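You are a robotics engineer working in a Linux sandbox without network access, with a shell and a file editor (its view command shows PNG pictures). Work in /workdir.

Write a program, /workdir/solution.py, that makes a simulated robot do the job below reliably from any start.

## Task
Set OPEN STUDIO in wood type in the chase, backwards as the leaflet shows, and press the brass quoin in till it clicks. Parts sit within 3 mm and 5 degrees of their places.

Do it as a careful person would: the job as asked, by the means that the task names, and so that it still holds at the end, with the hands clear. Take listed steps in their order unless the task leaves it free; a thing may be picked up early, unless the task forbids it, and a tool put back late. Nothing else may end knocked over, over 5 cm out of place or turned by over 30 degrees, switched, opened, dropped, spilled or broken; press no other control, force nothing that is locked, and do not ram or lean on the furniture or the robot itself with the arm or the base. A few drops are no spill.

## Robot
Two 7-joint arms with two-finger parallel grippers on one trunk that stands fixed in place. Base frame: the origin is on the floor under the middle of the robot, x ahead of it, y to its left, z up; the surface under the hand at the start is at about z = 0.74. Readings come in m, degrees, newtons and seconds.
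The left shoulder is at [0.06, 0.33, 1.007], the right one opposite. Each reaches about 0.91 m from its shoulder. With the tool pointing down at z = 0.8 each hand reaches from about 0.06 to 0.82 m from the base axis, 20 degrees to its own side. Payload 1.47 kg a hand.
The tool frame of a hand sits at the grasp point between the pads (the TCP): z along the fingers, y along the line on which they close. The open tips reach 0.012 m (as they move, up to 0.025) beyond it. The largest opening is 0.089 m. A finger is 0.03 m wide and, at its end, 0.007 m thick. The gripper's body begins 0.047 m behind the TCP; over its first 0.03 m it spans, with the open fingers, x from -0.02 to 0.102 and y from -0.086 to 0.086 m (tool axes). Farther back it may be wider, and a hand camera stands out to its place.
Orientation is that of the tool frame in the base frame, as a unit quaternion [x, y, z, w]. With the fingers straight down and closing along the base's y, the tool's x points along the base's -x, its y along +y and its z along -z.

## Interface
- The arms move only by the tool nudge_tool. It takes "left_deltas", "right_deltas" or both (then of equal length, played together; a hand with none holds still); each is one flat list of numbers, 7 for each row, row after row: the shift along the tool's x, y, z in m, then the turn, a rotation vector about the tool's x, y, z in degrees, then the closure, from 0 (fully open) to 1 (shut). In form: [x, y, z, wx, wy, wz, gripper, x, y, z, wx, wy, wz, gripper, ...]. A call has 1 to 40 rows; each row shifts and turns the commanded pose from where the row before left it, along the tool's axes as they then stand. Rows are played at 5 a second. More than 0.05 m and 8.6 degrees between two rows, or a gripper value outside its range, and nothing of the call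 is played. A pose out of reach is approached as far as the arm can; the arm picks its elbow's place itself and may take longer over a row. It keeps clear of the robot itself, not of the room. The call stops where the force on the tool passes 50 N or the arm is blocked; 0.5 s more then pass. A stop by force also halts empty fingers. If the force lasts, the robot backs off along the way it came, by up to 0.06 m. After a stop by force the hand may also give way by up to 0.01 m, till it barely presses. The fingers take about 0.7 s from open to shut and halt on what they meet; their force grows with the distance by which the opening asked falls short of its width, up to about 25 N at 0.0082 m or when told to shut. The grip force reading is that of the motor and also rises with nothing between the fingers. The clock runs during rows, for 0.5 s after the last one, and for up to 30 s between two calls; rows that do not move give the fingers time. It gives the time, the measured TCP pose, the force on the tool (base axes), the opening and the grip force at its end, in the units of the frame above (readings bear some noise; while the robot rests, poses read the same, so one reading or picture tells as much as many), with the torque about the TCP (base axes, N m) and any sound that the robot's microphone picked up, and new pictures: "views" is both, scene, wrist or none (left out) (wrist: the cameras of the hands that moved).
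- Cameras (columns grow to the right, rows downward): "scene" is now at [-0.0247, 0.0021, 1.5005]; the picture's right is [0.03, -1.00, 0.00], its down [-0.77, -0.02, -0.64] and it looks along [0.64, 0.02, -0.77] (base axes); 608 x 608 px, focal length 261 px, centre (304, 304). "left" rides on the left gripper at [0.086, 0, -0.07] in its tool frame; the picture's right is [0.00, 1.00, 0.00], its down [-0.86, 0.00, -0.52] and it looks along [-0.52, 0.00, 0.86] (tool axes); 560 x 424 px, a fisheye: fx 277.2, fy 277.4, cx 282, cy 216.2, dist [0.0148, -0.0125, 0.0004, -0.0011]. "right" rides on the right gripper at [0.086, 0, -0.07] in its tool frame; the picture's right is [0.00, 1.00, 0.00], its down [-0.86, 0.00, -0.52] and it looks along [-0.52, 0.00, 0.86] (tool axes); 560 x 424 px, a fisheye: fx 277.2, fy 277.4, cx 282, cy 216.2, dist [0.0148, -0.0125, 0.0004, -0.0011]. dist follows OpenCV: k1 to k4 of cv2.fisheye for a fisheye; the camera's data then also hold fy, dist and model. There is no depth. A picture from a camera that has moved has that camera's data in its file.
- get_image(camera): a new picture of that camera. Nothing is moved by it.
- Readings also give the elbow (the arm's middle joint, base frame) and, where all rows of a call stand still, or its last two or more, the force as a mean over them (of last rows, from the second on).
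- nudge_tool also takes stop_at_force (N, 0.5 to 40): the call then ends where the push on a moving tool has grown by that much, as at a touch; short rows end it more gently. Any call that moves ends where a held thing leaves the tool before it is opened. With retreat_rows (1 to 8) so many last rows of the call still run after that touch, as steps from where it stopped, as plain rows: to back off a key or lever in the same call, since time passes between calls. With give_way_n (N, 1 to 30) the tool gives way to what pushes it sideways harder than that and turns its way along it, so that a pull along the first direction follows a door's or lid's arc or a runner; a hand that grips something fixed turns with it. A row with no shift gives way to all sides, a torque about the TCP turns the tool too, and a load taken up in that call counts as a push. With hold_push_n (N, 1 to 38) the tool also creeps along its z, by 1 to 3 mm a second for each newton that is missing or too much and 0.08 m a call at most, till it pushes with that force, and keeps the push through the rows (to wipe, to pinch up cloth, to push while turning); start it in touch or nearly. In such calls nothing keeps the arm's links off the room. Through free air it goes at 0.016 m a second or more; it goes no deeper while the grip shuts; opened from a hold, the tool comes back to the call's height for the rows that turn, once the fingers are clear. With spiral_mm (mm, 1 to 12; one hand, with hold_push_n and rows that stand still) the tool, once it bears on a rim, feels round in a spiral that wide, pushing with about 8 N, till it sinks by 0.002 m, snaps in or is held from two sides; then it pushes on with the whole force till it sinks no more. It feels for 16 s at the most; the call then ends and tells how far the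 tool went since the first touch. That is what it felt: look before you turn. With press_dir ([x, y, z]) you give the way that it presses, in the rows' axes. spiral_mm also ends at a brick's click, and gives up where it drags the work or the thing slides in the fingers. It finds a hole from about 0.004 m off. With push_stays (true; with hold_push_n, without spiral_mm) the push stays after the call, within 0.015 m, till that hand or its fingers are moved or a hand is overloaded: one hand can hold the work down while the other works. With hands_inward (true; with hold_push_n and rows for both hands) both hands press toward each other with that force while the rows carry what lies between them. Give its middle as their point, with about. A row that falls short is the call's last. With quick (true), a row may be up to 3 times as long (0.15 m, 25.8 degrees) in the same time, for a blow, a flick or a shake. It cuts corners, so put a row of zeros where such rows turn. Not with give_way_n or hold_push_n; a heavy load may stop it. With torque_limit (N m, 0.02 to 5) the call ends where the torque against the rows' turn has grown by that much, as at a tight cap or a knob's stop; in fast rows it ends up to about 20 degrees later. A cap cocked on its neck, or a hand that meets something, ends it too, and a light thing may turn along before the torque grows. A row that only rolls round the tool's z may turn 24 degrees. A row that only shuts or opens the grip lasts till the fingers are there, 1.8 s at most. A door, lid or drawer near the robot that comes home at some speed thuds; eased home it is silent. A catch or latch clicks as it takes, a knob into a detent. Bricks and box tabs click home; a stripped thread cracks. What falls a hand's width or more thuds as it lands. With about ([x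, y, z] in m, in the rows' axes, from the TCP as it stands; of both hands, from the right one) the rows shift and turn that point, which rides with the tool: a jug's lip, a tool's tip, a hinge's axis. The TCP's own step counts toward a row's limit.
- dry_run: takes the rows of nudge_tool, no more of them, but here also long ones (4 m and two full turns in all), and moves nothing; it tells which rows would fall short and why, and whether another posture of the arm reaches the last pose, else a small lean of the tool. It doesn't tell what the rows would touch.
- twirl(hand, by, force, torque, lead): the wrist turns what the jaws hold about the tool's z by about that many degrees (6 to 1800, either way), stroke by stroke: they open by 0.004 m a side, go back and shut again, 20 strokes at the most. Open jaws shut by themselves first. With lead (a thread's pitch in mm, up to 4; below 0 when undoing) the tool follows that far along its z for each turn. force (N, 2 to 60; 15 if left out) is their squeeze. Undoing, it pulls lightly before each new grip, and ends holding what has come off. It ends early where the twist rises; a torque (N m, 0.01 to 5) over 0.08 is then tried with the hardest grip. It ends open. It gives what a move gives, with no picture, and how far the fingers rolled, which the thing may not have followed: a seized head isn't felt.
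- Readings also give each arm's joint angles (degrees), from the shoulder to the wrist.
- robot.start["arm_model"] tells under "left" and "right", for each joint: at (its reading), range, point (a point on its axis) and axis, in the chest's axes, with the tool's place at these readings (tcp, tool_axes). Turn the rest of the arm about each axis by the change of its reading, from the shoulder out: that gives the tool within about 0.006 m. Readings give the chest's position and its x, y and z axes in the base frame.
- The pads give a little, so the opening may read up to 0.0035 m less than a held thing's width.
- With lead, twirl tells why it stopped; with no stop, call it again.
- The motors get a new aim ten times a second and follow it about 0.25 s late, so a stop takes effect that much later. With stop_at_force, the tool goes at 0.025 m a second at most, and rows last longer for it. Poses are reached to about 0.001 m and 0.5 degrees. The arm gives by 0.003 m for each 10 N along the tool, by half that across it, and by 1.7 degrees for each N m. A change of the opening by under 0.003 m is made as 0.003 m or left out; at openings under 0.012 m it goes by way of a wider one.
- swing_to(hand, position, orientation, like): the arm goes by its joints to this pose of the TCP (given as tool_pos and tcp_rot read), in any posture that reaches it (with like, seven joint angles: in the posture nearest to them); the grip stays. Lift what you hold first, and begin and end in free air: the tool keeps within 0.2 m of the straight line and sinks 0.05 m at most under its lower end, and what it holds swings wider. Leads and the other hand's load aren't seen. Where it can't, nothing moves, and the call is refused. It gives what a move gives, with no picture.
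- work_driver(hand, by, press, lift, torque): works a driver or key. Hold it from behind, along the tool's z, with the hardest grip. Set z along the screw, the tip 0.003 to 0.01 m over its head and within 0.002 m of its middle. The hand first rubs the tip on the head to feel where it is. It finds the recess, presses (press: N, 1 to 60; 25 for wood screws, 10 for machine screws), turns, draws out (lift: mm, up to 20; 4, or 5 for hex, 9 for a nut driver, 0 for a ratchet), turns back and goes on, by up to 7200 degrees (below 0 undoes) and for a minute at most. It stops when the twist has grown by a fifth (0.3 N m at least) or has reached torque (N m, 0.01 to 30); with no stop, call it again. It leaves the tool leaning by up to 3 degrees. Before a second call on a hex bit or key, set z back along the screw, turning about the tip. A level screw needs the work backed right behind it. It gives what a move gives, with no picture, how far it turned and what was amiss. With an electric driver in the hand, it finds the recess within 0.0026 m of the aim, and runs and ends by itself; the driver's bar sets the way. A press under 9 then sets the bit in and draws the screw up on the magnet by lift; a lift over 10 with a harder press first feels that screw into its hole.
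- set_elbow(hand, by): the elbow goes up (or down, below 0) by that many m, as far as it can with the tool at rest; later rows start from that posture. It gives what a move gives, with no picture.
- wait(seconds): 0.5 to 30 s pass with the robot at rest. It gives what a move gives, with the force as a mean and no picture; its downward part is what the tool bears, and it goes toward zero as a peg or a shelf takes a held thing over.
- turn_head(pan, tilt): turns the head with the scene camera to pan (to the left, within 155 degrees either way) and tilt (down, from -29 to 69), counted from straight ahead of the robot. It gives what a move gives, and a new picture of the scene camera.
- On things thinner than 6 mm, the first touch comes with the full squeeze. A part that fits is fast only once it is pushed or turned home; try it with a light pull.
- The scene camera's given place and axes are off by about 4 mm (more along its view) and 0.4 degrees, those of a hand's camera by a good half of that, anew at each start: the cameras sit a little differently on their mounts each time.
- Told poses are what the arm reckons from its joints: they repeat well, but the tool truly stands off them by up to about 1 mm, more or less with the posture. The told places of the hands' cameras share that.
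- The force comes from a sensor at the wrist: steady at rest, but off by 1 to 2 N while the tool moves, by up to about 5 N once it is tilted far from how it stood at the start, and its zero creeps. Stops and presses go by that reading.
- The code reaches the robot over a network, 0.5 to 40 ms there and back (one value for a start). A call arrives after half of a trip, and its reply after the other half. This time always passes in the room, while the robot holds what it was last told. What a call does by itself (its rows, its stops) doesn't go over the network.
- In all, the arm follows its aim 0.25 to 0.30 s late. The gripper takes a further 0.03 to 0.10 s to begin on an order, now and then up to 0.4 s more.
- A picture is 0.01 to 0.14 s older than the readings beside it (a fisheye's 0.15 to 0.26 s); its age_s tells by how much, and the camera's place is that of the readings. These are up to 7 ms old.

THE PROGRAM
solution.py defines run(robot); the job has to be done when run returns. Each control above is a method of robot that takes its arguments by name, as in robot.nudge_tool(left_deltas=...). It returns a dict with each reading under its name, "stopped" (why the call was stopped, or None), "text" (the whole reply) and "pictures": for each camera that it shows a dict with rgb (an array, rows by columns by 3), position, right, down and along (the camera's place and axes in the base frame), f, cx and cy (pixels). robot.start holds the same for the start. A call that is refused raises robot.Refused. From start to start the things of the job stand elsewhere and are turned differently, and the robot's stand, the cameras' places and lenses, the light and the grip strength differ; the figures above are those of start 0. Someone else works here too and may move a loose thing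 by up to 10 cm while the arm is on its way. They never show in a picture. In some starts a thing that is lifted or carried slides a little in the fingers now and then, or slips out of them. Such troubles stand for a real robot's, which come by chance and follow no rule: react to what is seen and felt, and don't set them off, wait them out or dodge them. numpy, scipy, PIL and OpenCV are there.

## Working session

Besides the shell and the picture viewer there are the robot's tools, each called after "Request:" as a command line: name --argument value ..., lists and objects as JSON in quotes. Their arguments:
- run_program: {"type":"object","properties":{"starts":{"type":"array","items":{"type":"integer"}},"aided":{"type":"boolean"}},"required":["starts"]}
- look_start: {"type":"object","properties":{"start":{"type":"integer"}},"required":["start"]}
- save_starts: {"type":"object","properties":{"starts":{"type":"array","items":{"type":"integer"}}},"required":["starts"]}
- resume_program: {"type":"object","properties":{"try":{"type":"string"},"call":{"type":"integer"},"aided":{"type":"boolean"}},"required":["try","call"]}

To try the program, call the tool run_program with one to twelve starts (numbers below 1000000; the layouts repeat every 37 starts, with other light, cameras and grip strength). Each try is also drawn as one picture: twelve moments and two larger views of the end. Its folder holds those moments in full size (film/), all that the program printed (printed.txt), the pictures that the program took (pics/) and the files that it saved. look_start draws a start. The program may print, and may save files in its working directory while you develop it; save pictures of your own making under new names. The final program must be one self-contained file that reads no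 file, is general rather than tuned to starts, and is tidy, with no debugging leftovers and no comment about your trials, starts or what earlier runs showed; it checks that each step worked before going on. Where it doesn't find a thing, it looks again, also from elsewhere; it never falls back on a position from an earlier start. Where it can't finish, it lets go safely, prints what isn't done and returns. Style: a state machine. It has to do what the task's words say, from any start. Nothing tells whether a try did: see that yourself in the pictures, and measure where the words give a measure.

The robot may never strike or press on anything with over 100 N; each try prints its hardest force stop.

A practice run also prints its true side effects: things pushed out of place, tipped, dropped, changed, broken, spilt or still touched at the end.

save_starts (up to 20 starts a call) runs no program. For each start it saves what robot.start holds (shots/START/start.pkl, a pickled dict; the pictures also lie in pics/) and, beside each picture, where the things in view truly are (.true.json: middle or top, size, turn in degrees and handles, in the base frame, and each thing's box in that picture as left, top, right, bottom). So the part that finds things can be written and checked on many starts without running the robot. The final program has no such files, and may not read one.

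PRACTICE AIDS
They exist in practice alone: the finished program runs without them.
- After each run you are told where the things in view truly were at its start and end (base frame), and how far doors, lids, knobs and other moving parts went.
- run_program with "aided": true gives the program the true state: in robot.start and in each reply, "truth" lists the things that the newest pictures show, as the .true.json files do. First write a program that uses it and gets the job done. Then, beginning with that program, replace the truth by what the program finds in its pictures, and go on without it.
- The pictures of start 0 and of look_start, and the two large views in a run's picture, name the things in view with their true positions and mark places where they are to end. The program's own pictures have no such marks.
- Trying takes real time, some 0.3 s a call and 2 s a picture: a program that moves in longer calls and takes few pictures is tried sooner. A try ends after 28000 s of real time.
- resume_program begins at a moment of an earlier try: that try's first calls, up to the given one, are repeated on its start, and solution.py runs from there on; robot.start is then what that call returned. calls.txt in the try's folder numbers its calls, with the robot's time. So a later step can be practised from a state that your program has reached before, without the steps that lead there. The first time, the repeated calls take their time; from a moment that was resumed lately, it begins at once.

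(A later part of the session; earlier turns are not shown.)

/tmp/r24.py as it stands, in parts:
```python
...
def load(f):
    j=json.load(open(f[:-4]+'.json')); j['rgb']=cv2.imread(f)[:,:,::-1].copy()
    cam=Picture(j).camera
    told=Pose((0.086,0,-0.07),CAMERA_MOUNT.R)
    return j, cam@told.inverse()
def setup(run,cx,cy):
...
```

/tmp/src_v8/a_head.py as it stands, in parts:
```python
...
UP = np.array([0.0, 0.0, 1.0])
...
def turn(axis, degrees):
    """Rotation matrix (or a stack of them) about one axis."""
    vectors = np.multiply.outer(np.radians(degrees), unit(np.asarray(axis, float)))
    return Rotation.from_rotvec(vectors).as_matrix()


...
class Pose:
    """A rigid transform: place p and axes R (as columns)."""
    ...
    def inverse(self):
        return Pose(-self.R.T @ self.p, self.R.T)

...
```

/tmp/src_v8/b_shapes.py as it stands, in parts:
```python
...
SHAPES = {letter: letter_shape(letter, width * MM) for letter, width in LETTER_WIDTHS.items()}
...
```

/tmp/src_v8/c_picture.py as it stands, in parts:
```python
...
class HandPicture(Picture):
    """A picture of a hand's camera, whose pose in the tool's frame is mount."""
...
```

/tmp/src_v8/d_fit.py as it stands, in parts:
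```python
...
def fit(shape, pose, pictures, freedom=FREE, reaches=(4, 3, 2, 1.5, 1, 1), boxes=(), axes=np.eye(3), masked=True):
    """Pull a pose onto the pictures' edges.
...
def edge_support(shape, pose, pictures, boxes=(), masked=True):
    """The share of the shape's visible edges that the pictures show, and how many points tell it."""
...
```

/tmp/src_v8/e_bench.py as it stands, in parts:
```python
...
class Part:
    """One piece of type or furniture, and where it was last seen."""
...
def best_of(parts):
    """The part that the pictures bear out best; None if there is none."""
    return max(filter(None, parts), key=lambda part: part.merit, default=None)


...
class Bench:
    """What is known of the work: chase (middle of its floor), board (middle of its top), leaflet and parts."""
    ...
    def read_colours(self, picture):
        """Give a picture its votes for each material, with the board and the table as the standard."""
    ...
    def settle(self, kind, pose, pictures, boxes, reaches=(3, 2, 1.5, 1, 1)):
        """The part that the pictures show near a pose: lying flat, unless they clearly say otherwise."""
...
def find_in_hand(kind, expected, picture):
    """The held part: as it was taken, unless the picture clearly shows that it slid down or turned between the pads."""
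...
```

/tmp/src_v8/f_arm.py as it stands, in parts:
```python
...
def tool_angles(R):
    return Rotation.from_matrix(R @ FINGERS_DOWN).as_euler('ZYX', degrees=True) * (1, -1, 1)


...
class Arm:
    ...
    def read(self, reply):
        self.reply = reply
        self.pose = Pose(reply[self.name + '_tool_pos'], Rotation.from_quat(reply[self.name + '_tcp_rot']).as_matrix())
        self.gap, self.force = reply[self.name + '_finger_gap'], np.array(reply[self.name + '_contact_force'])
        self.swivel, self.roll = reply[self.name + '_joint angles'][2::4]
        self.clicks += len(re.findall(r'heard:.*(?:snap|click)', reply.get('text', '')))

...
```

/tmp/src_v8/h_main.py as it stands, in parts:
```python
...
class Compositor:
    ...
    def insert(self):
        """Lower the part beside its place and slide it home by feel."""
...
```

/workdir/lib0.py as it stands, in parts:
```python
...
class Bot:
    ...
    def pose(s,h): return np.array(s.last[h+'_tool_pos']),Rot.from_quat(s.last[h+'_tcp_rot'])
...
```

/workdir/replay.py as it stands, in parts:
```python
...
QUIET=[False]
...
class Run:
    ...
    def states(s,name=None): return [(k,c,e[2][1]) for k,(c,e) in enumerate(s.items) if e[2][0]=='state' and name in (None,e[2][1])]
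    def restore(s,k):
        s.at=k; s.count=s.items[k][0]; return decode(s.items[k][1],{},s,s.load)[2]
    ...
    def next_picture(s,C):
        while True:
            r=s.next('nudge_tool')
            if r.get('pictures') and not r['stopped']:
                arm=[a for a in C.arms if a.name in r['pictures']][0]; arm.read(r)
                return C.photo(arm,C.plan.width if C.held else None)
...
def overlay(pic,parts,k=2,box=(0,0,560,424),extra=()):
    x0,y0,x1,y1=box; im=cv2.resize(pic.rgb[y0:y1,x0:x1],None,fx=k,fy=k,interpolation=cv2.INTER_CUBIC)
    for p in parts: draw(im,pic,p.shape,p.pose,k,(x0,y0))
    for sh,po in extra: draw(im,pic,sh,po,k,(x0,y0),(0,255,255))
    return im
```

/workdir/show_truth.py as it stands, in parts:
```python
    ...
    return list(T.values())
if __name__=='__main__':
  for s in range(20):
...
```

Request:
run_program --starts '[26,63]'

```text
start 26: the program ran to its end; ended at 917 s after 351 calls; force stops 0; side effects: none; picture: runs/025_start26/film.png
truly, at the start (base frame, m): wooden spacer middle [0.67, 0.294, 0.761], turned -127.0 degrees; letter o type middle [0.511, -0.428, 0.764], turned 81.0 degrees; letter p type middle [0.47, 0.141, 0.752], turned -57.0 degrees; letter e type middle [0.72, -0.286, 0.764], turned 30.0 degrees; letter n type middle [0.79, 0.093, 0.764], turned 28.0 degrees; wooden spacer middle [0.439, -0.297, 0.749], turned 126.0 degrees; furniture stick middle [0.756, 0.211, 0.761], turned -102.0 degrees; letter s type middle [0.77, 0.024, 0.764], turned 156.0 degrees; letter t type middle [0.795, -0.209, 0.764], turned 111.0 degrees; letter u type middle [0.569, -0.228, 0.764], turned -43.0 degrees; letter d type middle [0.576, 0.148, 0.764], turned 15.0 degrees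; letter i type middle [0.435, -0.231, 0.752], turned -144.0 degrees; letter o type middle [0.53, 0.229, 0.764], turned 93.0 degrees; furniture stick middle [0.748, -0.374, 0.761], turned -149.0 degrees; spring quoin middle [0.713, -0.047, 0.763], turned -50.0 degrees; watercolour block middle [0.53, -0.665, 0.748], turned -93.0 degrees
truly, at the end (base frame, m): wooden spacer middle [0.636, -0.002, 0.765], turned 90.0 degrees; letter o type middle [0.636, -0.113, 0.768], turned 90.0 degrees; letter p type middle [0.636, -0.084, 0.768], turned -90.0 degrees; letter e type middle [0.636, -0.057, 0.768], turned -90.0 degrees; letter n type middle [0.636, -0.029, 0.768], turned -90.0 degrees; wooden spacer middle [0.636, -0.139, 0.765], turned -90.0 degrees; furniture stick middle [0.552, -0.07, 0.765], turned 90.0 degrees; letter s type middle [0.58, -0.136, 0.768], turned 90.0 degrees; letter t type middle [0.58, -0.11, 0.768], turned -90.0 degrees; letter u type middle [0.58, -0.082, 0.768], turned -90.0 degrees; letter d type middle [0.58, -0.052, 0.768], turned -90.0 degrees; letter i type middle [0.58, -0.03, 0.768], turned 90.0 degrees; letter o type middle [0.58, -0.007, 0.768], turned -90.0 degrees; furniture stick middle [0.608, -0.069, 0.765], turned 90.0 degrees; spring quoin middle [0.534, -0.07, 0.767], turned -90.0 degrees; watercolour block middle [0.53, -0.6, 0.748], turned -105.0 degrees
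The forme is set and the quoin has clicked.

start 63: the program ran to its end; ended at 1151 s after 408 calls; force stops 0; side effects: none; picture: runs/025_start63/film.png
truly, at the start (base frame, m): wooden spacer middle [0.67, 0.294, 0.761], turned -127.0 degrees; letter o type middle [0.511, -0.428, 0.764], turned 81.0 degrees; letter p type middle [0.47, 0.141, 0.752], turned -57.0 degrees; letter e type middle [0.72, -0.286, 0.764], turned 30.0 degrees; letter n type middle [0.79, 0.093, 0.764], turned 28.0 degrees; wooden spacer middle [0.439, -0.297, 0.749], turned 126.0 degrees; furniture stick middle [0.756, 0.211, 0.761], turned -102.0 degrees; letter s type middle [0.77, 0.024, 0.764], turned 156.0 degrees; letter t type middle [0.795, -0.209, 0.764], turned 111.0 degrees; letter u type middle [0.569, -0.228, 0.764], turned -44.0 degrees; letter d type middle [0.576, 0.148, 0.764], turned 15.0 degrees; letter i type middle [0.435, -0.231, 0.752], turned -144.0 degrees; letter o type middle [0.53, 0.229, 0.764], turned 93.0 degrees; furniture stick middle [0.748, -0.374, 0.761], turned -149.0 degrees; spring quoin middle [0.713, -0.047, 0.763], turned -50.0 degrees; iron chase middle [0.59, -0.07, 0.759], turned -90.0 degrees
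truly, at the end (base frame, m): wooden spacer middle [0.637, -0.002, 0.765], turned 90.0 degrees; letter o type middle [0.636, -0.113, 0.768], turned -90.0 degrees; letter p type middle [0.636, -0.084, 0.768], turned -90.0 degrees; letter e type middle [0.636, -0.057, 0.768], turned -90.0 degrees; letter n type middle [0.637, -0.029, 0.768], turned -90.0 degrees; wooden spacer middle [0.636, -0.139, 0.765], turned -90.0 degrees; furniture stick middle [0.552, -0.069, 0.765], turned 90.0 degrees; letter s type middle [0.58, -0.136, 0.768], turned 90.0 degrees; letter t type middle [0.58, -0.11, 0.768], turned -90.0 degrees; letter u type middle [0.58, -0.082, 0.768], turned -90.0 degrees; letter d type middle [0.58, -0.052, 0.768], turned -90.0 degrees; letter i type middle [0.581, -0.03, 0.768], turned 90.0 degrees; letter o type middle [0.581, -0.007, 0.768], turned 90.0 degrees; furniture stick middle [0.608, -0.071, 0.765], turned 90.0 degrees; spring quoin middle [0.534, -0.07, 0.767], turned 90.0 degrees; watercolour block middle [0.53, -0.6, 0.748], turned -105.0 degrees
On the way: the N slipped out of the fingers; the quoin was not where it had been seen.
The forme is set and the quoin has clicked.
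```

```bash
cd /workdir && cat > /tmp/r26b.py <<'E'
exec(open('/tmp/r24.py').read().split("if __name__")[0])
import replay
QUIET[0]=True
b,fs,mounts=setup('024_start26',0.59,-0.07)
g=lambda n: load(glob.glob(f'runs/024_start26/pics/{n}*.png')[0])
ims=[]
for h,c in (('126','132'),('161','167')):
    d,hover=g(h); pic=HandPicture(d,hover,0.056,mounts['left']); b.read_colours(pic)
    part=best_of(b.settle('N',Pose((0.79+k*.005,0.093+k*.002,0.7635),turn(UP,28)),[pic],[]) for k in range(3))
    print(part.pose.p,part.pose.yaw,part.colour,part.edges)
    held=(hover@Pose((0,0,.06))).inverse()@part.pose; held.p[1]=0
    d,tool=g(c); pic=HandPicture(d,tool,0.042,mounts['left']); b.read_colours(pic)
    of=replay.fit_part
    def fp(*a,**k):
        p=of(*a,**k); ch=(tool@held).inverse()@p.pose
        print('   ',ch.p*1000,Rotation.from_matrix(ch.R).as_rotvec(degrees=True),'c %.2f e %.2f ev %.0f merit %.0f'%(p.colour,p.edges,p.evidence,p.merit)); return p
    replay.fit_part=fp; p=find_in_hand('N',tool@held,pic); replay.fit_part=of
    box=(200,205,360,325)
    ims.append(np.hstack([overlay(pic,[],4,box),overlay(pic,[Part('N',tool@held)],4,box),overlay(pic,[p],4,box)]))
cv2.imwrite('/tmp/o.png',np.vstack(ims)[:,:,::-1])
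E
python3 /tmp/r26b.py; grep -n "in hand" runs/025_start*/log.txt | grep '\*' | cut -c1-200
```

```text
True [ 0.59 -0.07  0.76] [ 0.66 -0.07  0.75]
[0.79 0.09 0.76] 27.758797820598843 0.626235604489913 0.6217349345339274
    [-1.65 -0.02  0.1 ] [0.17 0.45 0.07] c 0.56 e 0.58 ev 730 merit 246
    [-2.67 -0.07  0.53] [ 0.09  0.89 -0.12] c 0.56 e 0.60 ev 726 merit 262
    [ 1.46 -0.03 -8.75] [ 0.07 28.44  0.02] c 0.88 e 0.95 ev 772 merit 692
    [  2.68  -0.06 -14.72] [ 0.21 43.67  0.03] c 0.37 e 0.53 ev 427 merit 122
    [  2.36  -0.01 -11.91] [ 0.08 37.69 -0.1 ] c 0.64 e 0.64 ev 683 merit 277
[0.8  0.1  0.76] 28.256845679039696 0.6070826618300501 0.66226715890729
    [ 2.78 -0.04  0.27] [-0.29 -0.77  0.08] c 0.58 e 0.58 ev 768 merit 258
    [ 0.9  -0.04  1.08] [-0.18 -0.4  -0.04] c 0.59 e 0.63 ev 766 merit 302
    [ 5.4  -0.02 -8.49] [-0.2  28.07  0.03] c 0.86 e 0.97 ev 771 merit 720
    [ 0.97 -0.04  1.07] [-0.26 -0.37 -0.02] c 0.59 e 0.63 ev 766 merit 304
    [ 5.45 -0.01 -6.08] [-0.18 19.8   0.06] c 0.80 e 0.97 ev 774 merit 723
runs/025_start63/log.txt:119:* in hand [ -4.9   0.0 -11.2] [ -0.3 -31.2   0.1] 0.84 0.86 chase True [-0.361 -0.860] -90.09
```

View /tmp/o.png

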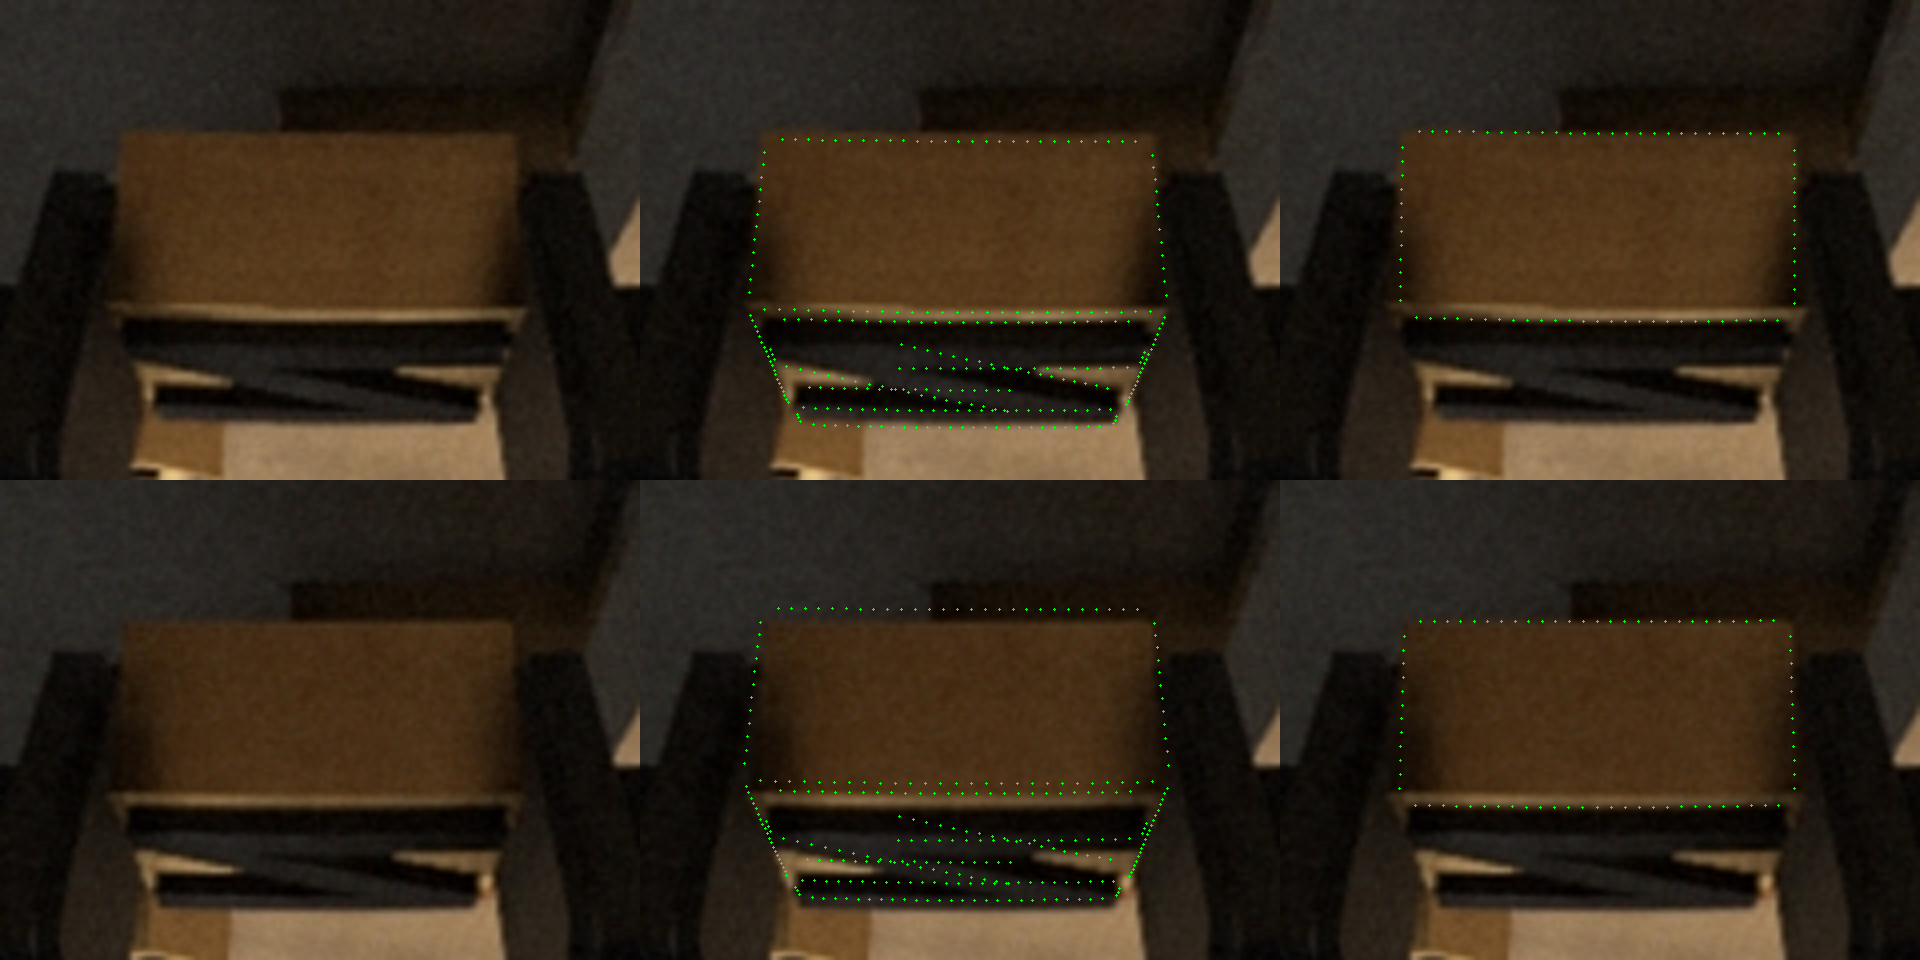

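```bash
cd /workdir && ls -d runs/*/record.pkl | cut -d/ -f2 | tr '\n' ' '; cat > /tmp/hand_x.py <<'E'
import sys; sys.path.insert(0,'/workdir')
from replay import *
import replay, multiprocessing as mp, time
cv2.setNumThreads(1)
QUIET[0]=True
pp=lambda p:(p.p,p.R)
class Lazy(HandPicture): pass
def strip(o):
    # leave the survey pictures and views out of a saved state: they take long to rebuild
    if isinstance(o,tuple) and o and o[0]=='@':
        if o[1]=='obj':
            return ('@','list',[]) if o[3]=='HandPicture' else (*o[:4],strip(o[4]))
        if o[1] in('list','tuple'): return ('@',o[1],[strip(v) for v in o[2]])
        if o[1] in('dict','Counter'): return ('@',o[1],[(strip(k),('@','list',[]) if k in('views','survey') else strip(v)) for k,v in o[2]])
    return o
def job(name):
    out=[]
    try:
        R=Run(name)
        for k,c,_ in R.states('carry'):
            R.items[k]=(R.items[k][0],strip(R.items[k][1]))
            try:
                C=R.restore(k); b=C.bench
                pic=R.next_picture(C); arm=C.plan.arm
                if abs(arm.gap-C.plan.width)>0.005 or not np.allclose(arm.pose.p,pic.tool.p): continue
                out.append(dict(name=name,call=c,kind=C.plan.part.kind,held=pp(C.held),chase=pp(b.chase),board=pp(b.board),
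                  data=dict(arm.reply['pictures'][arm.name]),tool=pp(pic.tool),mount=pp(pic.mount),gap=C.plan.width))
            except End: break
    except Exception as e: print(name,repr(e))
    pickle.dump(out,open(f'/tmp/handx/{name}.pkl','wb')); return len(out)
if __name__=='__main__':
    os.makedirs('/tmp/handx',exist_ok=True)
    names=[f.split('/')[-2] for f in sorted(glob.glob('/workdir/runs/0[12]*/record.pkl'))]
    with mp.get_context('spawn').Pool(2) as P: print(P.map(job,names,1))
E
time timeout 570 python3 /tmp/hand_x.py; df -h /tmp | tail -1
```

```text
009_start0 009_start10 009_start14 009_start5 010_start0 010_start5 010_start8 010_start9 011_start2 011_start3 011_start4 011_start6 012_start1 012_start10 012_start11 012_start12 012_start13 012_start14 012_start15 012_start7 013_start12 013_start14 013_start15 013_start16 013_start17 013_start18 013_start19 013_start7 014_start1 014_start10 014_start9 015_start12 015_start19 015_start42 015_start43 015_start49 015_start56 016_start40 016_start79 016_start86 016_start93 017_start39 017_start40 017_start41 017_start45 017_start46 017_start48 018_start38 018_start39 018_start40 018_start44 018_start45 018_start50 019_start41 019_start47 019_start53 020_start37 020_start47 020_start53 020_start54 021_start76 021_start79 021_start85 025_start26 025_start63 [15, 17, 18, 15, 6, 17, 17, 16, 15, 16, 15, 20, 15, 11, 17, 15, 15, 15, 15, 15, 15, 15, 36, 15, 16, 16, 16, 15, 15, 16, 15, 15, 15, 6, 16, 15, 15, 11, 12, 13, 8, 11, 13, 14, 14, 15, 12, 13, 13, 28, 23, 20, 15, 15, 15, 15, 15, 15, 15, 15, 17]
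/dev/vda        252G  5.8G   76G   8% /
real	1m4.721s
user	1m46.019s
sys	0m16.508s
```

```bash
cd /workdir && cat > /tmp/hand_add.py <<'E'
exec(open('/tmp/r24.py').read().split("if __name__")[0])
QUIET[0]=True
b,fs,mounts=setup('024_start26',0.59,-0.07)
g=lambda n: load(glob.glob(f'runs/024_start26/pics/{n}*.png')[0])
pp=lambda p:(p.p,p.R); out=[]
for h,c in (('126','132'),('161','167')):
    d,hover=g(h); pic=HandPicture(d,hover,0.056,mounts['left']); b.read_colours(pic)
    part=best_of(b.settle('N',Pose((0.79+k*.005,0.093+k*.002,0.7635),turn(UP,28)),[pic],[]) for k in range(3))
    held=(hover@Pose((0,0,.06))).inverse()@part.pose; held.p[1]=0
    d,tool=g(c)
    held=tool.inverse()@fit(SHAPES['N'],tool@held,[HandPicture(d,tool,.042,mounts['left'])],(.002,.0003,.001,1,1,1))
    out.append(dict(name='024_start26',call=int(c),kind='N',held=pp(held),chase=pp(b.chase),board=pp(b.board),data=d,tool=pp(tool),mount=pp(mounts['left']),gap=0.042))
pickle.dump(out,open('/tmp/handx/024_start26.pkl','wb'))
E
python3 /tmp/hand_add.py; cat > /tmp/hand_e.py <<'E'
import sys; sys.path.insert(0,'/workdir')
from replay import *
import replay, multiprocessing as mp
cv2.setNumThreads(1)
def case(d):
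    b=Bench(Pose(*d['chase']),Pose(*d['board']))
    pic=HandPicture(d['data'],Pose(*d['tool']),d['gap'],Pose(*d['mount'])); b.read_colours(pic)
    return pic,pic.tool@Pose(*d['held'])
def job(f):
    out=[]
    for d in pickle.load(open(f,'rb')):
        pic,ex=case(d); of=replay.fit_part; C=[]
        def fp(*a,**k):
            C.append(of(*a,**k)); return C[-1]
        replay.fit_part=fp; p=find_in_hand(d['kind'],ex,pic); replay.fit_part=of
        rows=[]
        for c in C:
            ch=ex.inverse()@c.pose
            rows.append(dict(p=ch.p*1000,rot=Rotation.from_matrix(ch.R).as_rotvec(degrees=True)[1],c=c.colour,e=c.edges,ev=c.evidence,merit=c.merit,n=edge_support(c.shape,c.pose,[pic])[1],pose=(c.pose.p,c.pose.R),dz=(c.pose.p-ex.p)[2]*1000))
        out.append(dict(name=d['name'],call=d['call'],kind=d['kind'],rows=rows,chosen=C.index(p),lean=tool_angles(pic.tool.R)[1]))
    return out
def show(r): return '[%.1f %.1f] %.0f c%.2f e%.2f n%d ev%.0f'%(r['p'][0],r['p'][2],r['rot'],r['c'],r['e'],r['n'],r['ev'])
if __name__=='__main__':
    with mp.get_context('spawn').Pool(2) as P: res=sum(P.map(job,sorted(glob.glob('/tmp/handx/*.pkl')),1),[])
    pickle.dump(res,open(f'/tmp/hand_{sys.argv[1]}.pkl','wb')); print(len(res))
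    for x in res:
        if x['chosen']: print(x['name'],x['call'],x['kind'],'lean %.0f'%x['lean'],'| still',show(x['rows'][0]),'| slid',show(x['rows'][x['chosen']]))
E
time timeout 550 python3 /tmp/hand_e.py old
```

```text
True [ 0.59 -0.07  0.76] [ 0.66 -0.07  0.75]
936
010_start5 100 N lean 22 | still [-0.4 -0.0] 0 c0.56 e0.54 n203 ev727 | slid [-3.2 -10.3] -34 c0.46 e0.87 n52 ev460
010_start8 229 D lean 0 | still [-1.2 0.1] -1 c0.55 e0.59 n183 ev824 | slid [-0.0 1.6] -1 c0.54 e0.69 n182 ev809
011_start2 130 P lean -0 | still [-0.1 0.1] -1 c0.63 e0.58 n162 ev911 | slid [0.8 1.4] -1 c0.62 e0.67 n161 ev897
011_start2 189 N lean -7 | still [0.4 0.1] 0 c0.63 e0.69 n204 ev995 | slid [1.5 1.5] 0 c0.63 e0.79 n204 ev997
011_start3 38 O lean 15 | still [0.3 0.1] 1 c0.61 e0.48 n180 ev858 | slid [2.1 1.5] 0 c0.61 e0.58 n177 ev852
011_start3 78 P lean 0 | still [-0.4 0.1] -1 c0.68 e0.65 n165 ev973 | slid [0.7 1.5] -1 c0.67 e0.73 n163 ev957
011_start3 150 N lean 0 | still [0.1 0.1] -1 c0.61 e0.55 n205 ev947 | slid [1.2 1.6] -0 c0.61 e0.65 n204 ev958
011_start3 289 D lean 0 | still [-0.1 0.1] -1 c0.57 e0.51 n199 ev858 | slid [1.0 1.8] -0 c0.56 e0.62 n197 ev845
012_start1 40 O lean -0 | still [-0.2 0.1] -1 c0.64 e0.56 n184 ev975 | slid [0.3 0.8] -1 c0.62 e0.63 n183 ev952
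012_start1 77 E lean 0 | still [-0.8 0.1] -1 c0.71 e0.66 n160 ev958 | slid [-0.1 1.1] -1 c0.71 e0.73 n157 ev959
012_start1 98 N lean 0 | still [-0.6 0.1] -1 c0.62 e0.51 n203 ev965 | slid [0.7 1.9] 1 c0.61 e0.61 n201 ev959
012_start1 128 spacer lean 0 | still [0.4 0.1] 1 c0.97 e0.87 n93 ev1089 | slid [1.1 1.2] 2 c0.97 e0.96 n92 ev1088
012_start10 40 O lean -0 | still [0.7 0.1] 0 c0.61 e0.64 n180 ev925 | slid [-0.3 1.3] 0 c0.62 e0.70 n178 ev936
012_start13 61 P lean 0 | still [0.9 0.1] -1 c0.59 e0.63 n167 ev840 | slid [1.7 1.1] -1 c0.61 e0.70 n165 ev868
012_start13 178 T lean 0 | still [0.8 0.1] 1 c0.68 e0.66 n134 ev954 | slid [-0.4 1.6] 0 c0.66 e0.78 n133 ev923
012_start13 255 O lean 0 | still [-0.1 0.1] -1 c0.61 e0.67 n187 ev941 | slid [0.8 1.4] -0 c0.63 e0.75 n186 ev960
012_start15 236 I lean 15 | still [-0.8 0.0] 0 c0.65 e0.52 n133 ev658 | slid [-12.4 -8.0] -15 c0.79 e0.59 n155 ev752
012_start7 21 spacer lean -0 | still [2.2 -0.0] -1 c0.85 e0.56 n76 ev955 | slid [-0.7 -3.1] -2 c0.86 e0.83 n77 ev962
012_start7 270 I lean 0 | still [-0.9 -0.0] -2 c0.51 e0.49 n127 ev515 | slid [0.6 -1.9] 3 c0.70 e0.88 n134 ev681
013_start12 267 O lean 0 | still [-0.5 0.1] -0 c0.61 e0.61 n192 ev941 | slid [0.6 1.5] -0 c0.62 e0.70 n191 ev959
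013_start14 39 O lean 1 | still [0.3 0.1] -1 c0.55 e0.64 n182 ev839 | slid [1.1 1.1] -1 c0.55 e0.70 n181 ev843
013_start14 59 P lean 0 | still [2.5 -0.0] -2 c0.55 e0.44 n163 ev778 | slid [0.8 -2.6] 3 c0.60 e0.68 n167 ev869
013_start14 182 S lean -0 | still [2.5 -0.1] 1 c0.60 e0.61 n160 ev821 | slid [0.8 -2.4] -0 c0.61 e0.74 n161 ev839
013_start15 38 O lean -0 | still [0.2 -0.0] 1 c0.64 e0.57 n182 ev990 | slid [0.2 0.1] -2 c0.68 e0.67 n182 ev1025
013_start16 38 O lean 0 | still [2.4 -0.1] 1 c0.51 e0.43 n187 ev790 | slid [0.3 -3.2] 2 c0.57 e0.71 n191 ev886
013_start16 117 spacer lean 0 | still [2.0 -0.1] 4 c0.97 e0.71 n96 ev1090 | slid [0.0 -2.6] 4 c0.97 e0.96 n97 ev1088
013_start16 171 T lean 22 | still [-0.3 0.2] 1 c0.60 e0.71 n147 ev769 | slid [-0.1 -3.7] -23 c0.83 e0.80 n62 ev798
013_start17 38 O lean -0 | still [0.2 0.1] -1 c0.61 e0.56 n182 ev939 | slid [1.3 1.6] -1 c0.62 e0.65 n180 ev952
013_start17 57 P lean -7 | still [-0.6 0.1] -1 c0.66 e0.64 n170 ev959 | slid [0.4 2.0] -0 c0.67 e0.80 n167 ev972
013_start18 78 E lean 7 | still [1.2 -0.0] -2 c0.55 e0.56 n165 ev735 | slid [0.3 -1.6] 2 c0.62 e0.73 n168 ev828
013_start19 31 spacer lean 0 | still [0.1 -0.1] -0 c0.86 e0.76 n77 ev970 | slid [1.6 -1.5] -1 c0.87 e0.84 n77 ev991
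013_start7 151 S lean 0 | still [-1.3 0.1] 1 c0.66 e0.63 n157 ev908 | slid [-0.4 1.5] -1 c0.63 e0.76 n153 ev867
013_start7 231 I lean 0 | still [0.1 -0.0] 0 c0.71 e0.59 n138 ev702 | slid [-0.8 0.4] -11 c0.61 e0.75 n134 ev628
014_start1 57 P lean -0 | still [0.3 0.1] 0 c0.69 e0.57 n166 ev977 | slid [-0.8 1.3] -0 c0.71 e0.66 n162 ev1011
014_start1 207 S lean -0 | still [-0.7 0.1] 0 c0.63 e0.59 n159 ev868 | slid [0.0 1.2] -2 c0.63 e0.68 n153 ev863
014_start10 64 P lean 0 | still [-1.4 0.1] -1 c0.60 e0.56 n163 ev860 | slid [-0.4 1.5] -0 c0.60 e0.65 n162 ev863
014_start9 290 O lean -0 | still [-0.4 0.1] 1 c0.63 e0.63 n187 ev972 | slid [0.1 0.9] -1 c0.63 e0.75 n186 ev969
015_start12 125 spacer lean 0 | still [0.4 -0.1] -0 c0.84 e0.82 n91 ev954 | slid [0.0 -0.8] 3 c0.89 e0.88 n92 ev1001
015_start19 172 T lean 0 | still [-0.2 0.1] 1 c0.72 e0.66 n146 ev1022 | slid [-0.1 0.4] -2 c0.73 e0.75 n143 ev1035
015_start19 206 D lean -0 | still [-0.7 0.1] -1 c0.68 e0.61 n190 ev1021 | slid [0.1 1.2] -0 c0.67 e0.67 n190 ev1013
015_start42 114 N lean 22 | still [-0.4 0.1] -2 c0.60 e0.37 n204 ev768 | slid [-4.7 -8.1] -25 c0.90 e0.79 n50 ev773
016_start79 39 O lean 0 | still [1.0 0.1] -0 c0.66 e0.58 n176 ev1006 | slid [-0.8 1.7] 1 c0.67 e0.69 n178 ev1015
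016_start79 68 P lean -0 | still [-1.1 0.1] -2 c0.63 e0.55 n160 ev906 | slid [0.4 2.0] -1 c0.64 e0.68 n159 ev917
016_start79 104 N lean 23 | still [-1.9 0.1] 1 c0.45 e0.48 n204 ev591 | slid [2.1 1.5] 0 c0.48 e0.58 n201 ev625
016_start79 132 N lean -15 | still [-0.2 0.1] -1 c0.52 e0.56 n209 ev824 | slid [0.7 1.8] -1 c0.52 e0.63 n200 ev824
016_start79 219 S lean -0 | still [-0.2 0.1] -1 c0.61 e0.59 n158 ev845 | slid [1.0 1.8] -1 c0.59 e0.69 n156 ev818
016_start79 255 U lean 0 | still [-0.5 0.1] -1 c0.59 e0.56 n189 ev867 | slid [0.8 1.9] -1 c0.58 e0.67 n185 ev848
016_start79 273 D lean 8 | still [0.3 0.1] 1 c0.56 e0.52 n188 ev806 | slid [-1.5 2.0] 0 c0.57 e0.59 n185 ev826
016_start79 327 O lean 0 | still [-0.3 0.1] -0 c0.62 e0.59 n186 ev941 | slid [1.1 1.7] -1 c0.63 e0.71 n185 ev957
016_start86 160 stick lean -0 | still [0.3 0.1] -1 c0.82 e0.79 n130 ev1522 | slid [0.1 1.8] 0 c0.84 e0.90 n116 ev1564
016_start86 223 U lean 0 | still [-0.5 -0.0] -0 c0.31 e0.14 n185 ev462 | slid [-0.6 -3.8] 4 c0.50 e0.65 n193 ev726
016_start93 128 spacer lean -0 | still [2.3 0.0] -0 c0.35 e0.27 n78 ev397 | slid [0.2 -6.2] 5 c0.91 e0.92 n90 ev1023
016_start93 193 T lean -0 | still [2.6 -0.1] 3 c0.62 e0.50 n151 ev876 | slid [0.1 -3.5] 1 c0.70 e0.76 n153 ev988
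017_start39 318 D lean -0 | still [0.1 0.1] 1 c0.61 e0.56 n185 ev902 | slid [-1.2 1.5] 1 c0.61 e0.63 n182 ev904
017_start40 162 N lean -0 | still [1.4 0.0] -3 c0.56 e0.40 n203 ev862 | slid [0.0 -2.5] 2 c0.64 e0.67 n209 ev1008
017_start40 308 U lean 0 | still [1.0 -0.1] 2 c0.50 e0.59 n194 ev745 | slid [-0.1 -1.8] 2 c0.51 e0.68 n196 ev748
017_start41 21 spacer lean 0 | still [1.0 -0.1] 3 c0.97 e0.83 n85 ev1103 | slid [0.2 -1.0] 4 c0.97 e0.92 n85 ev1102
017_start46 43 O lean 0 | still [0.1 -0.0] 0 c0.17 e0.09 n183 ev258 | slid [-0.2 -6.8] 3 c0.64 e0.73 n199 ev990
017_start46 73 P lean 0 | still [-1.3 0.1] 1 c0.54 e0.56 n161 ev766 | slid [0.3 -2.3] 3 c0.63 e0.62 n164 ev892
017_start46 238 T lean -0 | still [-0.1 0.1] -0 c0.67 e0.70 n144 ev947 | slid [0.1 0.4] -1 c0.67 e0.77 n144 ev941
017_start46 309 D lean -0 | still [0.0 0.1] -0 c0.65 e0.62 n193 ev978 | slid [0.7 1.2] 0 c0.63 e0.70 n191 ev953
017_start48 86 P lean 8 | still [-0.6 0.1] -1 c0.56 e0.49 n162 ev794 | slid [0.8 1.6] -0 c0.57 e0.57 n160 ev802
017_start48 217 spacer lean -0 | still [0.7 0.0] 1 c0.96 e0.67 n79 ev1091 | slid [-0.5 1.3] 2 c0.96 e0.76 n77 ev1088
017_start48 353 D lean 7 | still [-0.7 0.1] -0 c0.43 e0.56 n200 ev634 | slid [0.3 1.3] 0 c0.43 e0.66 n199 ev649
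018_start39 120 N lean -7 | still [0.6 0.1] -0 c0.66 e0.66 n205 ev1050 | slid [-0.8 1.8] 0 c0.66 e0.78 n202 ev1054
018_start39 139 spacer lean -1 | still [0.5 0.0] 0 c0.93 e0.61 n81 ev1047 | slid [-1.1 2.0] -4 c0.92 e0.72 n77 ev1044
018_start39 213 S lean -0 | still [-0.8 0.1] -1 c0.60 e0.63 n154 ev825 | slid [0.4 1.6] -1 c0.57 e0.71 n153 ev784
018_start39 272 U lean -0 | still [-2.6 -0.1] 1 c0.54 e0.59 n182 ev786 | slid [-0.9 -2.5] 3 c0.56 e0.68 n188 ev817
018_start39 327 O lean 0 | still [-0.3 0.1] 1 c0.61 e0.63 n184 ev932 | slid [-1.5 1.4] 1 c0.60 e0.73 n183 ev916
018_start44 62 P lean 0 | still [0.4 0.1] 0 c0.67 e0.51 n163 ev955 | slid [-1.4 1.8] -9 c0.69 e0.61 n161 ev999
018_start44 288 I lean 0 | still [1.6 -0.1] 3 c0.59 e0.56 n144 ev565 | slid [0.1 -2.1] 2 c0.57 e0.65 n146 ev554
019_start41 222 S lean -0 | still [-1.4 -0.1] -1 c0.70 e0.58 n159 ev962 | slid [-0.1 -1.8] 1 c0.69 e0.68 n162 ev953
019_start41 234 S lean -1 | still [-1.6 -0.1] -1 c0.65 e0.59 n159 ev895 | slid [0.2 -2.5] -0 c0.69 e0.74 n161 ev946
019_start47 175 N lean 0 | still [0.1 0.1] -0 c0.62 e0.54 n205 ev969 | slid [1.1 1.3] -0 c0.63 e0.61 n204 ev980
019_start47 277 U lean -0 | still [-0.2 0.1] -1 c0.50 e0.58 n186 ev736 | slid [0.8 1.4] -0 c0.50 e0.65 n184 ev731
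019_start53 101 O lean -0 | still [-0.3 0.1] -0 c0.54 e0.64 n183 ev827 | slid [0.6 1.2] -0 c0.54 e0.72 n181 ev822
020_start37 150 N lean -0 | still [-0.5 0.1] -0 c0.60 e0.56 n205 ev933 | slid [0.6 1.5] 1 c0.60 e0.64 n204 ev950
020_start53 132 P lean -0 | still [1.3 -0.1] 1 c0.58 e0.54 n163 ev835 | slid [-0.2 -2.1] -0 c0.59 e0.63 n163 ev841
020_start53 220 spacer lean 0 | still [0.8 -0.1] -0 c0.98 e0.74 n91 ev1106 | slid [0.1 -1.2] 4 c0.98 e0.86 n94 ev1101
020_start53 326 D lean 0 | still [0.9 -0.0] -2 c0.58 e0.46 n191 ev876 | slid [0.5 -1.4] 4 c0.66 e0.67 n200 ev1004
021_start76 338 stick lean -0 | still [0.3 -0.3] 1 c0.83 e0.86 n132 ev1609 | slid [0.5 -1.5] 0 c0.84 e0.94 n137 ev1630
021_start79 38 O lean -0 | still [-0.6 0.1] -1 c0.63 e0.56 n182 ev954 | slid [0.8 2.0] -1 c0.64 e0.69 n180 ev969
024_start26 132 N lean 23 | still [-0.6 0.1] 0 c0.57 e0.55 n205 ev740 | slid [1.6 -8.4] 28 c0.88 e0.95 n52 ev777
024_start26 167 N lean 23 | still [0.2 -0.0] -0 c0.59 e0.61 n199 ev770 | slid [6.0 -12.1] 35 c0.68 e0.82 n51 ev690
025_start26 113 spacer lean -0 | still [-0.3 0.0] 1 c0.94 e0.78 n91 ev1068 | slid [0.0 0.4] 3 c0.96 e0.86 n92 ev1081
025_start63 56 P lean 0 | still [-0.2 0.1] -1 c0.62 e0.57 n175 ev893 | slid [0.6 1.3] -1 c0.64 e0.66 n175 ev926
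025_start63 98 N lean 22 | still [0.9 0.1] 0 c0.58 e0.66 n205 ev758 | slid [-4.9 -11.2] -31 c0.84 e0.86 n54 ev796
025_start63 278 I lean -0 | still [-0.5 0.1] -1 c0.70 e0.73 n135 ev696 | slid [0.8 1.8] 1 c0.69 e0.83 n135 ev685
real	1m12.657s
user	2m20.453s
sys	0m1.885s
```

```bash
cd /workdir && cat > /tmp/hand_v.py <<'E'
import sys; sys.path.insert(0,'/tmp')
from hand_e import *
res=pickle.load(open(f'/tmp/hand_{sys.argv[1]}.pkl','rb')); ims=[]
for a in sys.argv[2:]:
    n,c=a.split(':'); x=[x for x in res if x['name']==n and x['call']==int(c)][0]
    d=[d for d in pickle.load(open(f'/tmp/handx/{n}.pkl','rb')) if d['call']==int(c)][0]
    pic,ex=case(d); box=(205,190,355,330); pic.rgb=np.clip(255*(pic.rgb/255.)**0.6,0,255).astype(np.uint8)
    im=np.hstack([overlay(pic,[Part(d['kind'],Pose(*x['rows'][k]['pose']))],3,box) for k in (0,x['chosen'])])
    cv2.putText(im,a,(5,20),0,0.6,(255,255,0),2); ims.append(im)
    print(a,*[show(r) for r in x['rows']],sep='\n    ')
if len(ims)%2: ims.append(0*im)
cv2.imwrite('/tmp/o.png',np.vstack([np.hstack(ims[k:k+2]) for k in range(0,len(ims),2)])[:,:,::-1])
E
python3 /tmp/hand_v.py old 010_start5:100 013_start16:171 015_start42:114 025_start63:98 012_start15:236 013_start7:231
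```

```text
010_start5:100
    [-0.4 -0.0] 0 c0.56 e0.54 n203 ev727
    [-0.7 -0.1] 0 c0.56 e0.54 n203 ev729
    [-0.7 -0.1] 0 c0.56 e0.54 n203 ev729
    [1.2 1.7] 5 c0.43 e0.48 n203 ev592
    [-3.2 -10.3] -34 c0.46 e0.87 n52 ev460
013_start16:171
    [-0.3 0.2] 1 c0.60 e0.71 n147 ev769
    [1.3 1.1] 0 c0.60 e0.80 n146 ev765
    [-9.2 -8.5] -14 c0.76 e0.42 n180 ev846
    [0.1 -3.1] -22 c0.79 e0.80 n62 ev786
    [-0.1 -3.7] -23 c0.83 e0.80 n62 ev798
015_start42:114
    [-0.4 0.1] -2 c0.60 e0.37 n204 ev768
    [1.9 1.7] 0 c0.58 e0.57 n202 ev758
    [-8.5 -9.5] -23 c0.86 e0.65 n54 ev772
    [-1.5 -1.1] -4 c0.59 e0.43 n206 ev732
    [-4.7 -8.1] -25 c0.90 e0.79 n50 ev773
025_start63:98
    [0.9 0.1] 0 c0.58 e0.66 n205 ev758
    [1.5 0.4] 0 c0.58 e0.67 n206 ev761
    [3.9 2.4] 4 c0.49 e0.52 n199 ev671
    [-4.9 -11.2] -31 c0.84 e0.86 n54 ev796
    [-2.5 -3.3] -7 c0.61 e0.41 n205 ev733
012_start15:236
    [-0.8 0.0] 0 c0.65 e0.52 n133 ev658
    [-4.1 -2.2] -4 c0.66 e0.62 n137 ev662
    [6.5 4.7] -3 c0.61 e0.61 n125 ev613
    [-12.4 -8.0] -15 c0.79 e0.59 n155 ev752
    [-5.2 -2.8] -4 c0.67 e0.62 n140 ev672
013_start7:231
    [0.1 -0.0] 0 c0.71 e0.59 n138 ev702
    [4.1 5.3] 4 c0.69 e0.64 n132 ev665
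    [-0.1 -0.2] 0 c0.71 e0.59 n138 ev702
    [-0.9 0.2] -11 c0.61 e0.75 n134 ev624
    [-0.8 0.4] -11 c0.61 e0.75 n134 ev628
```

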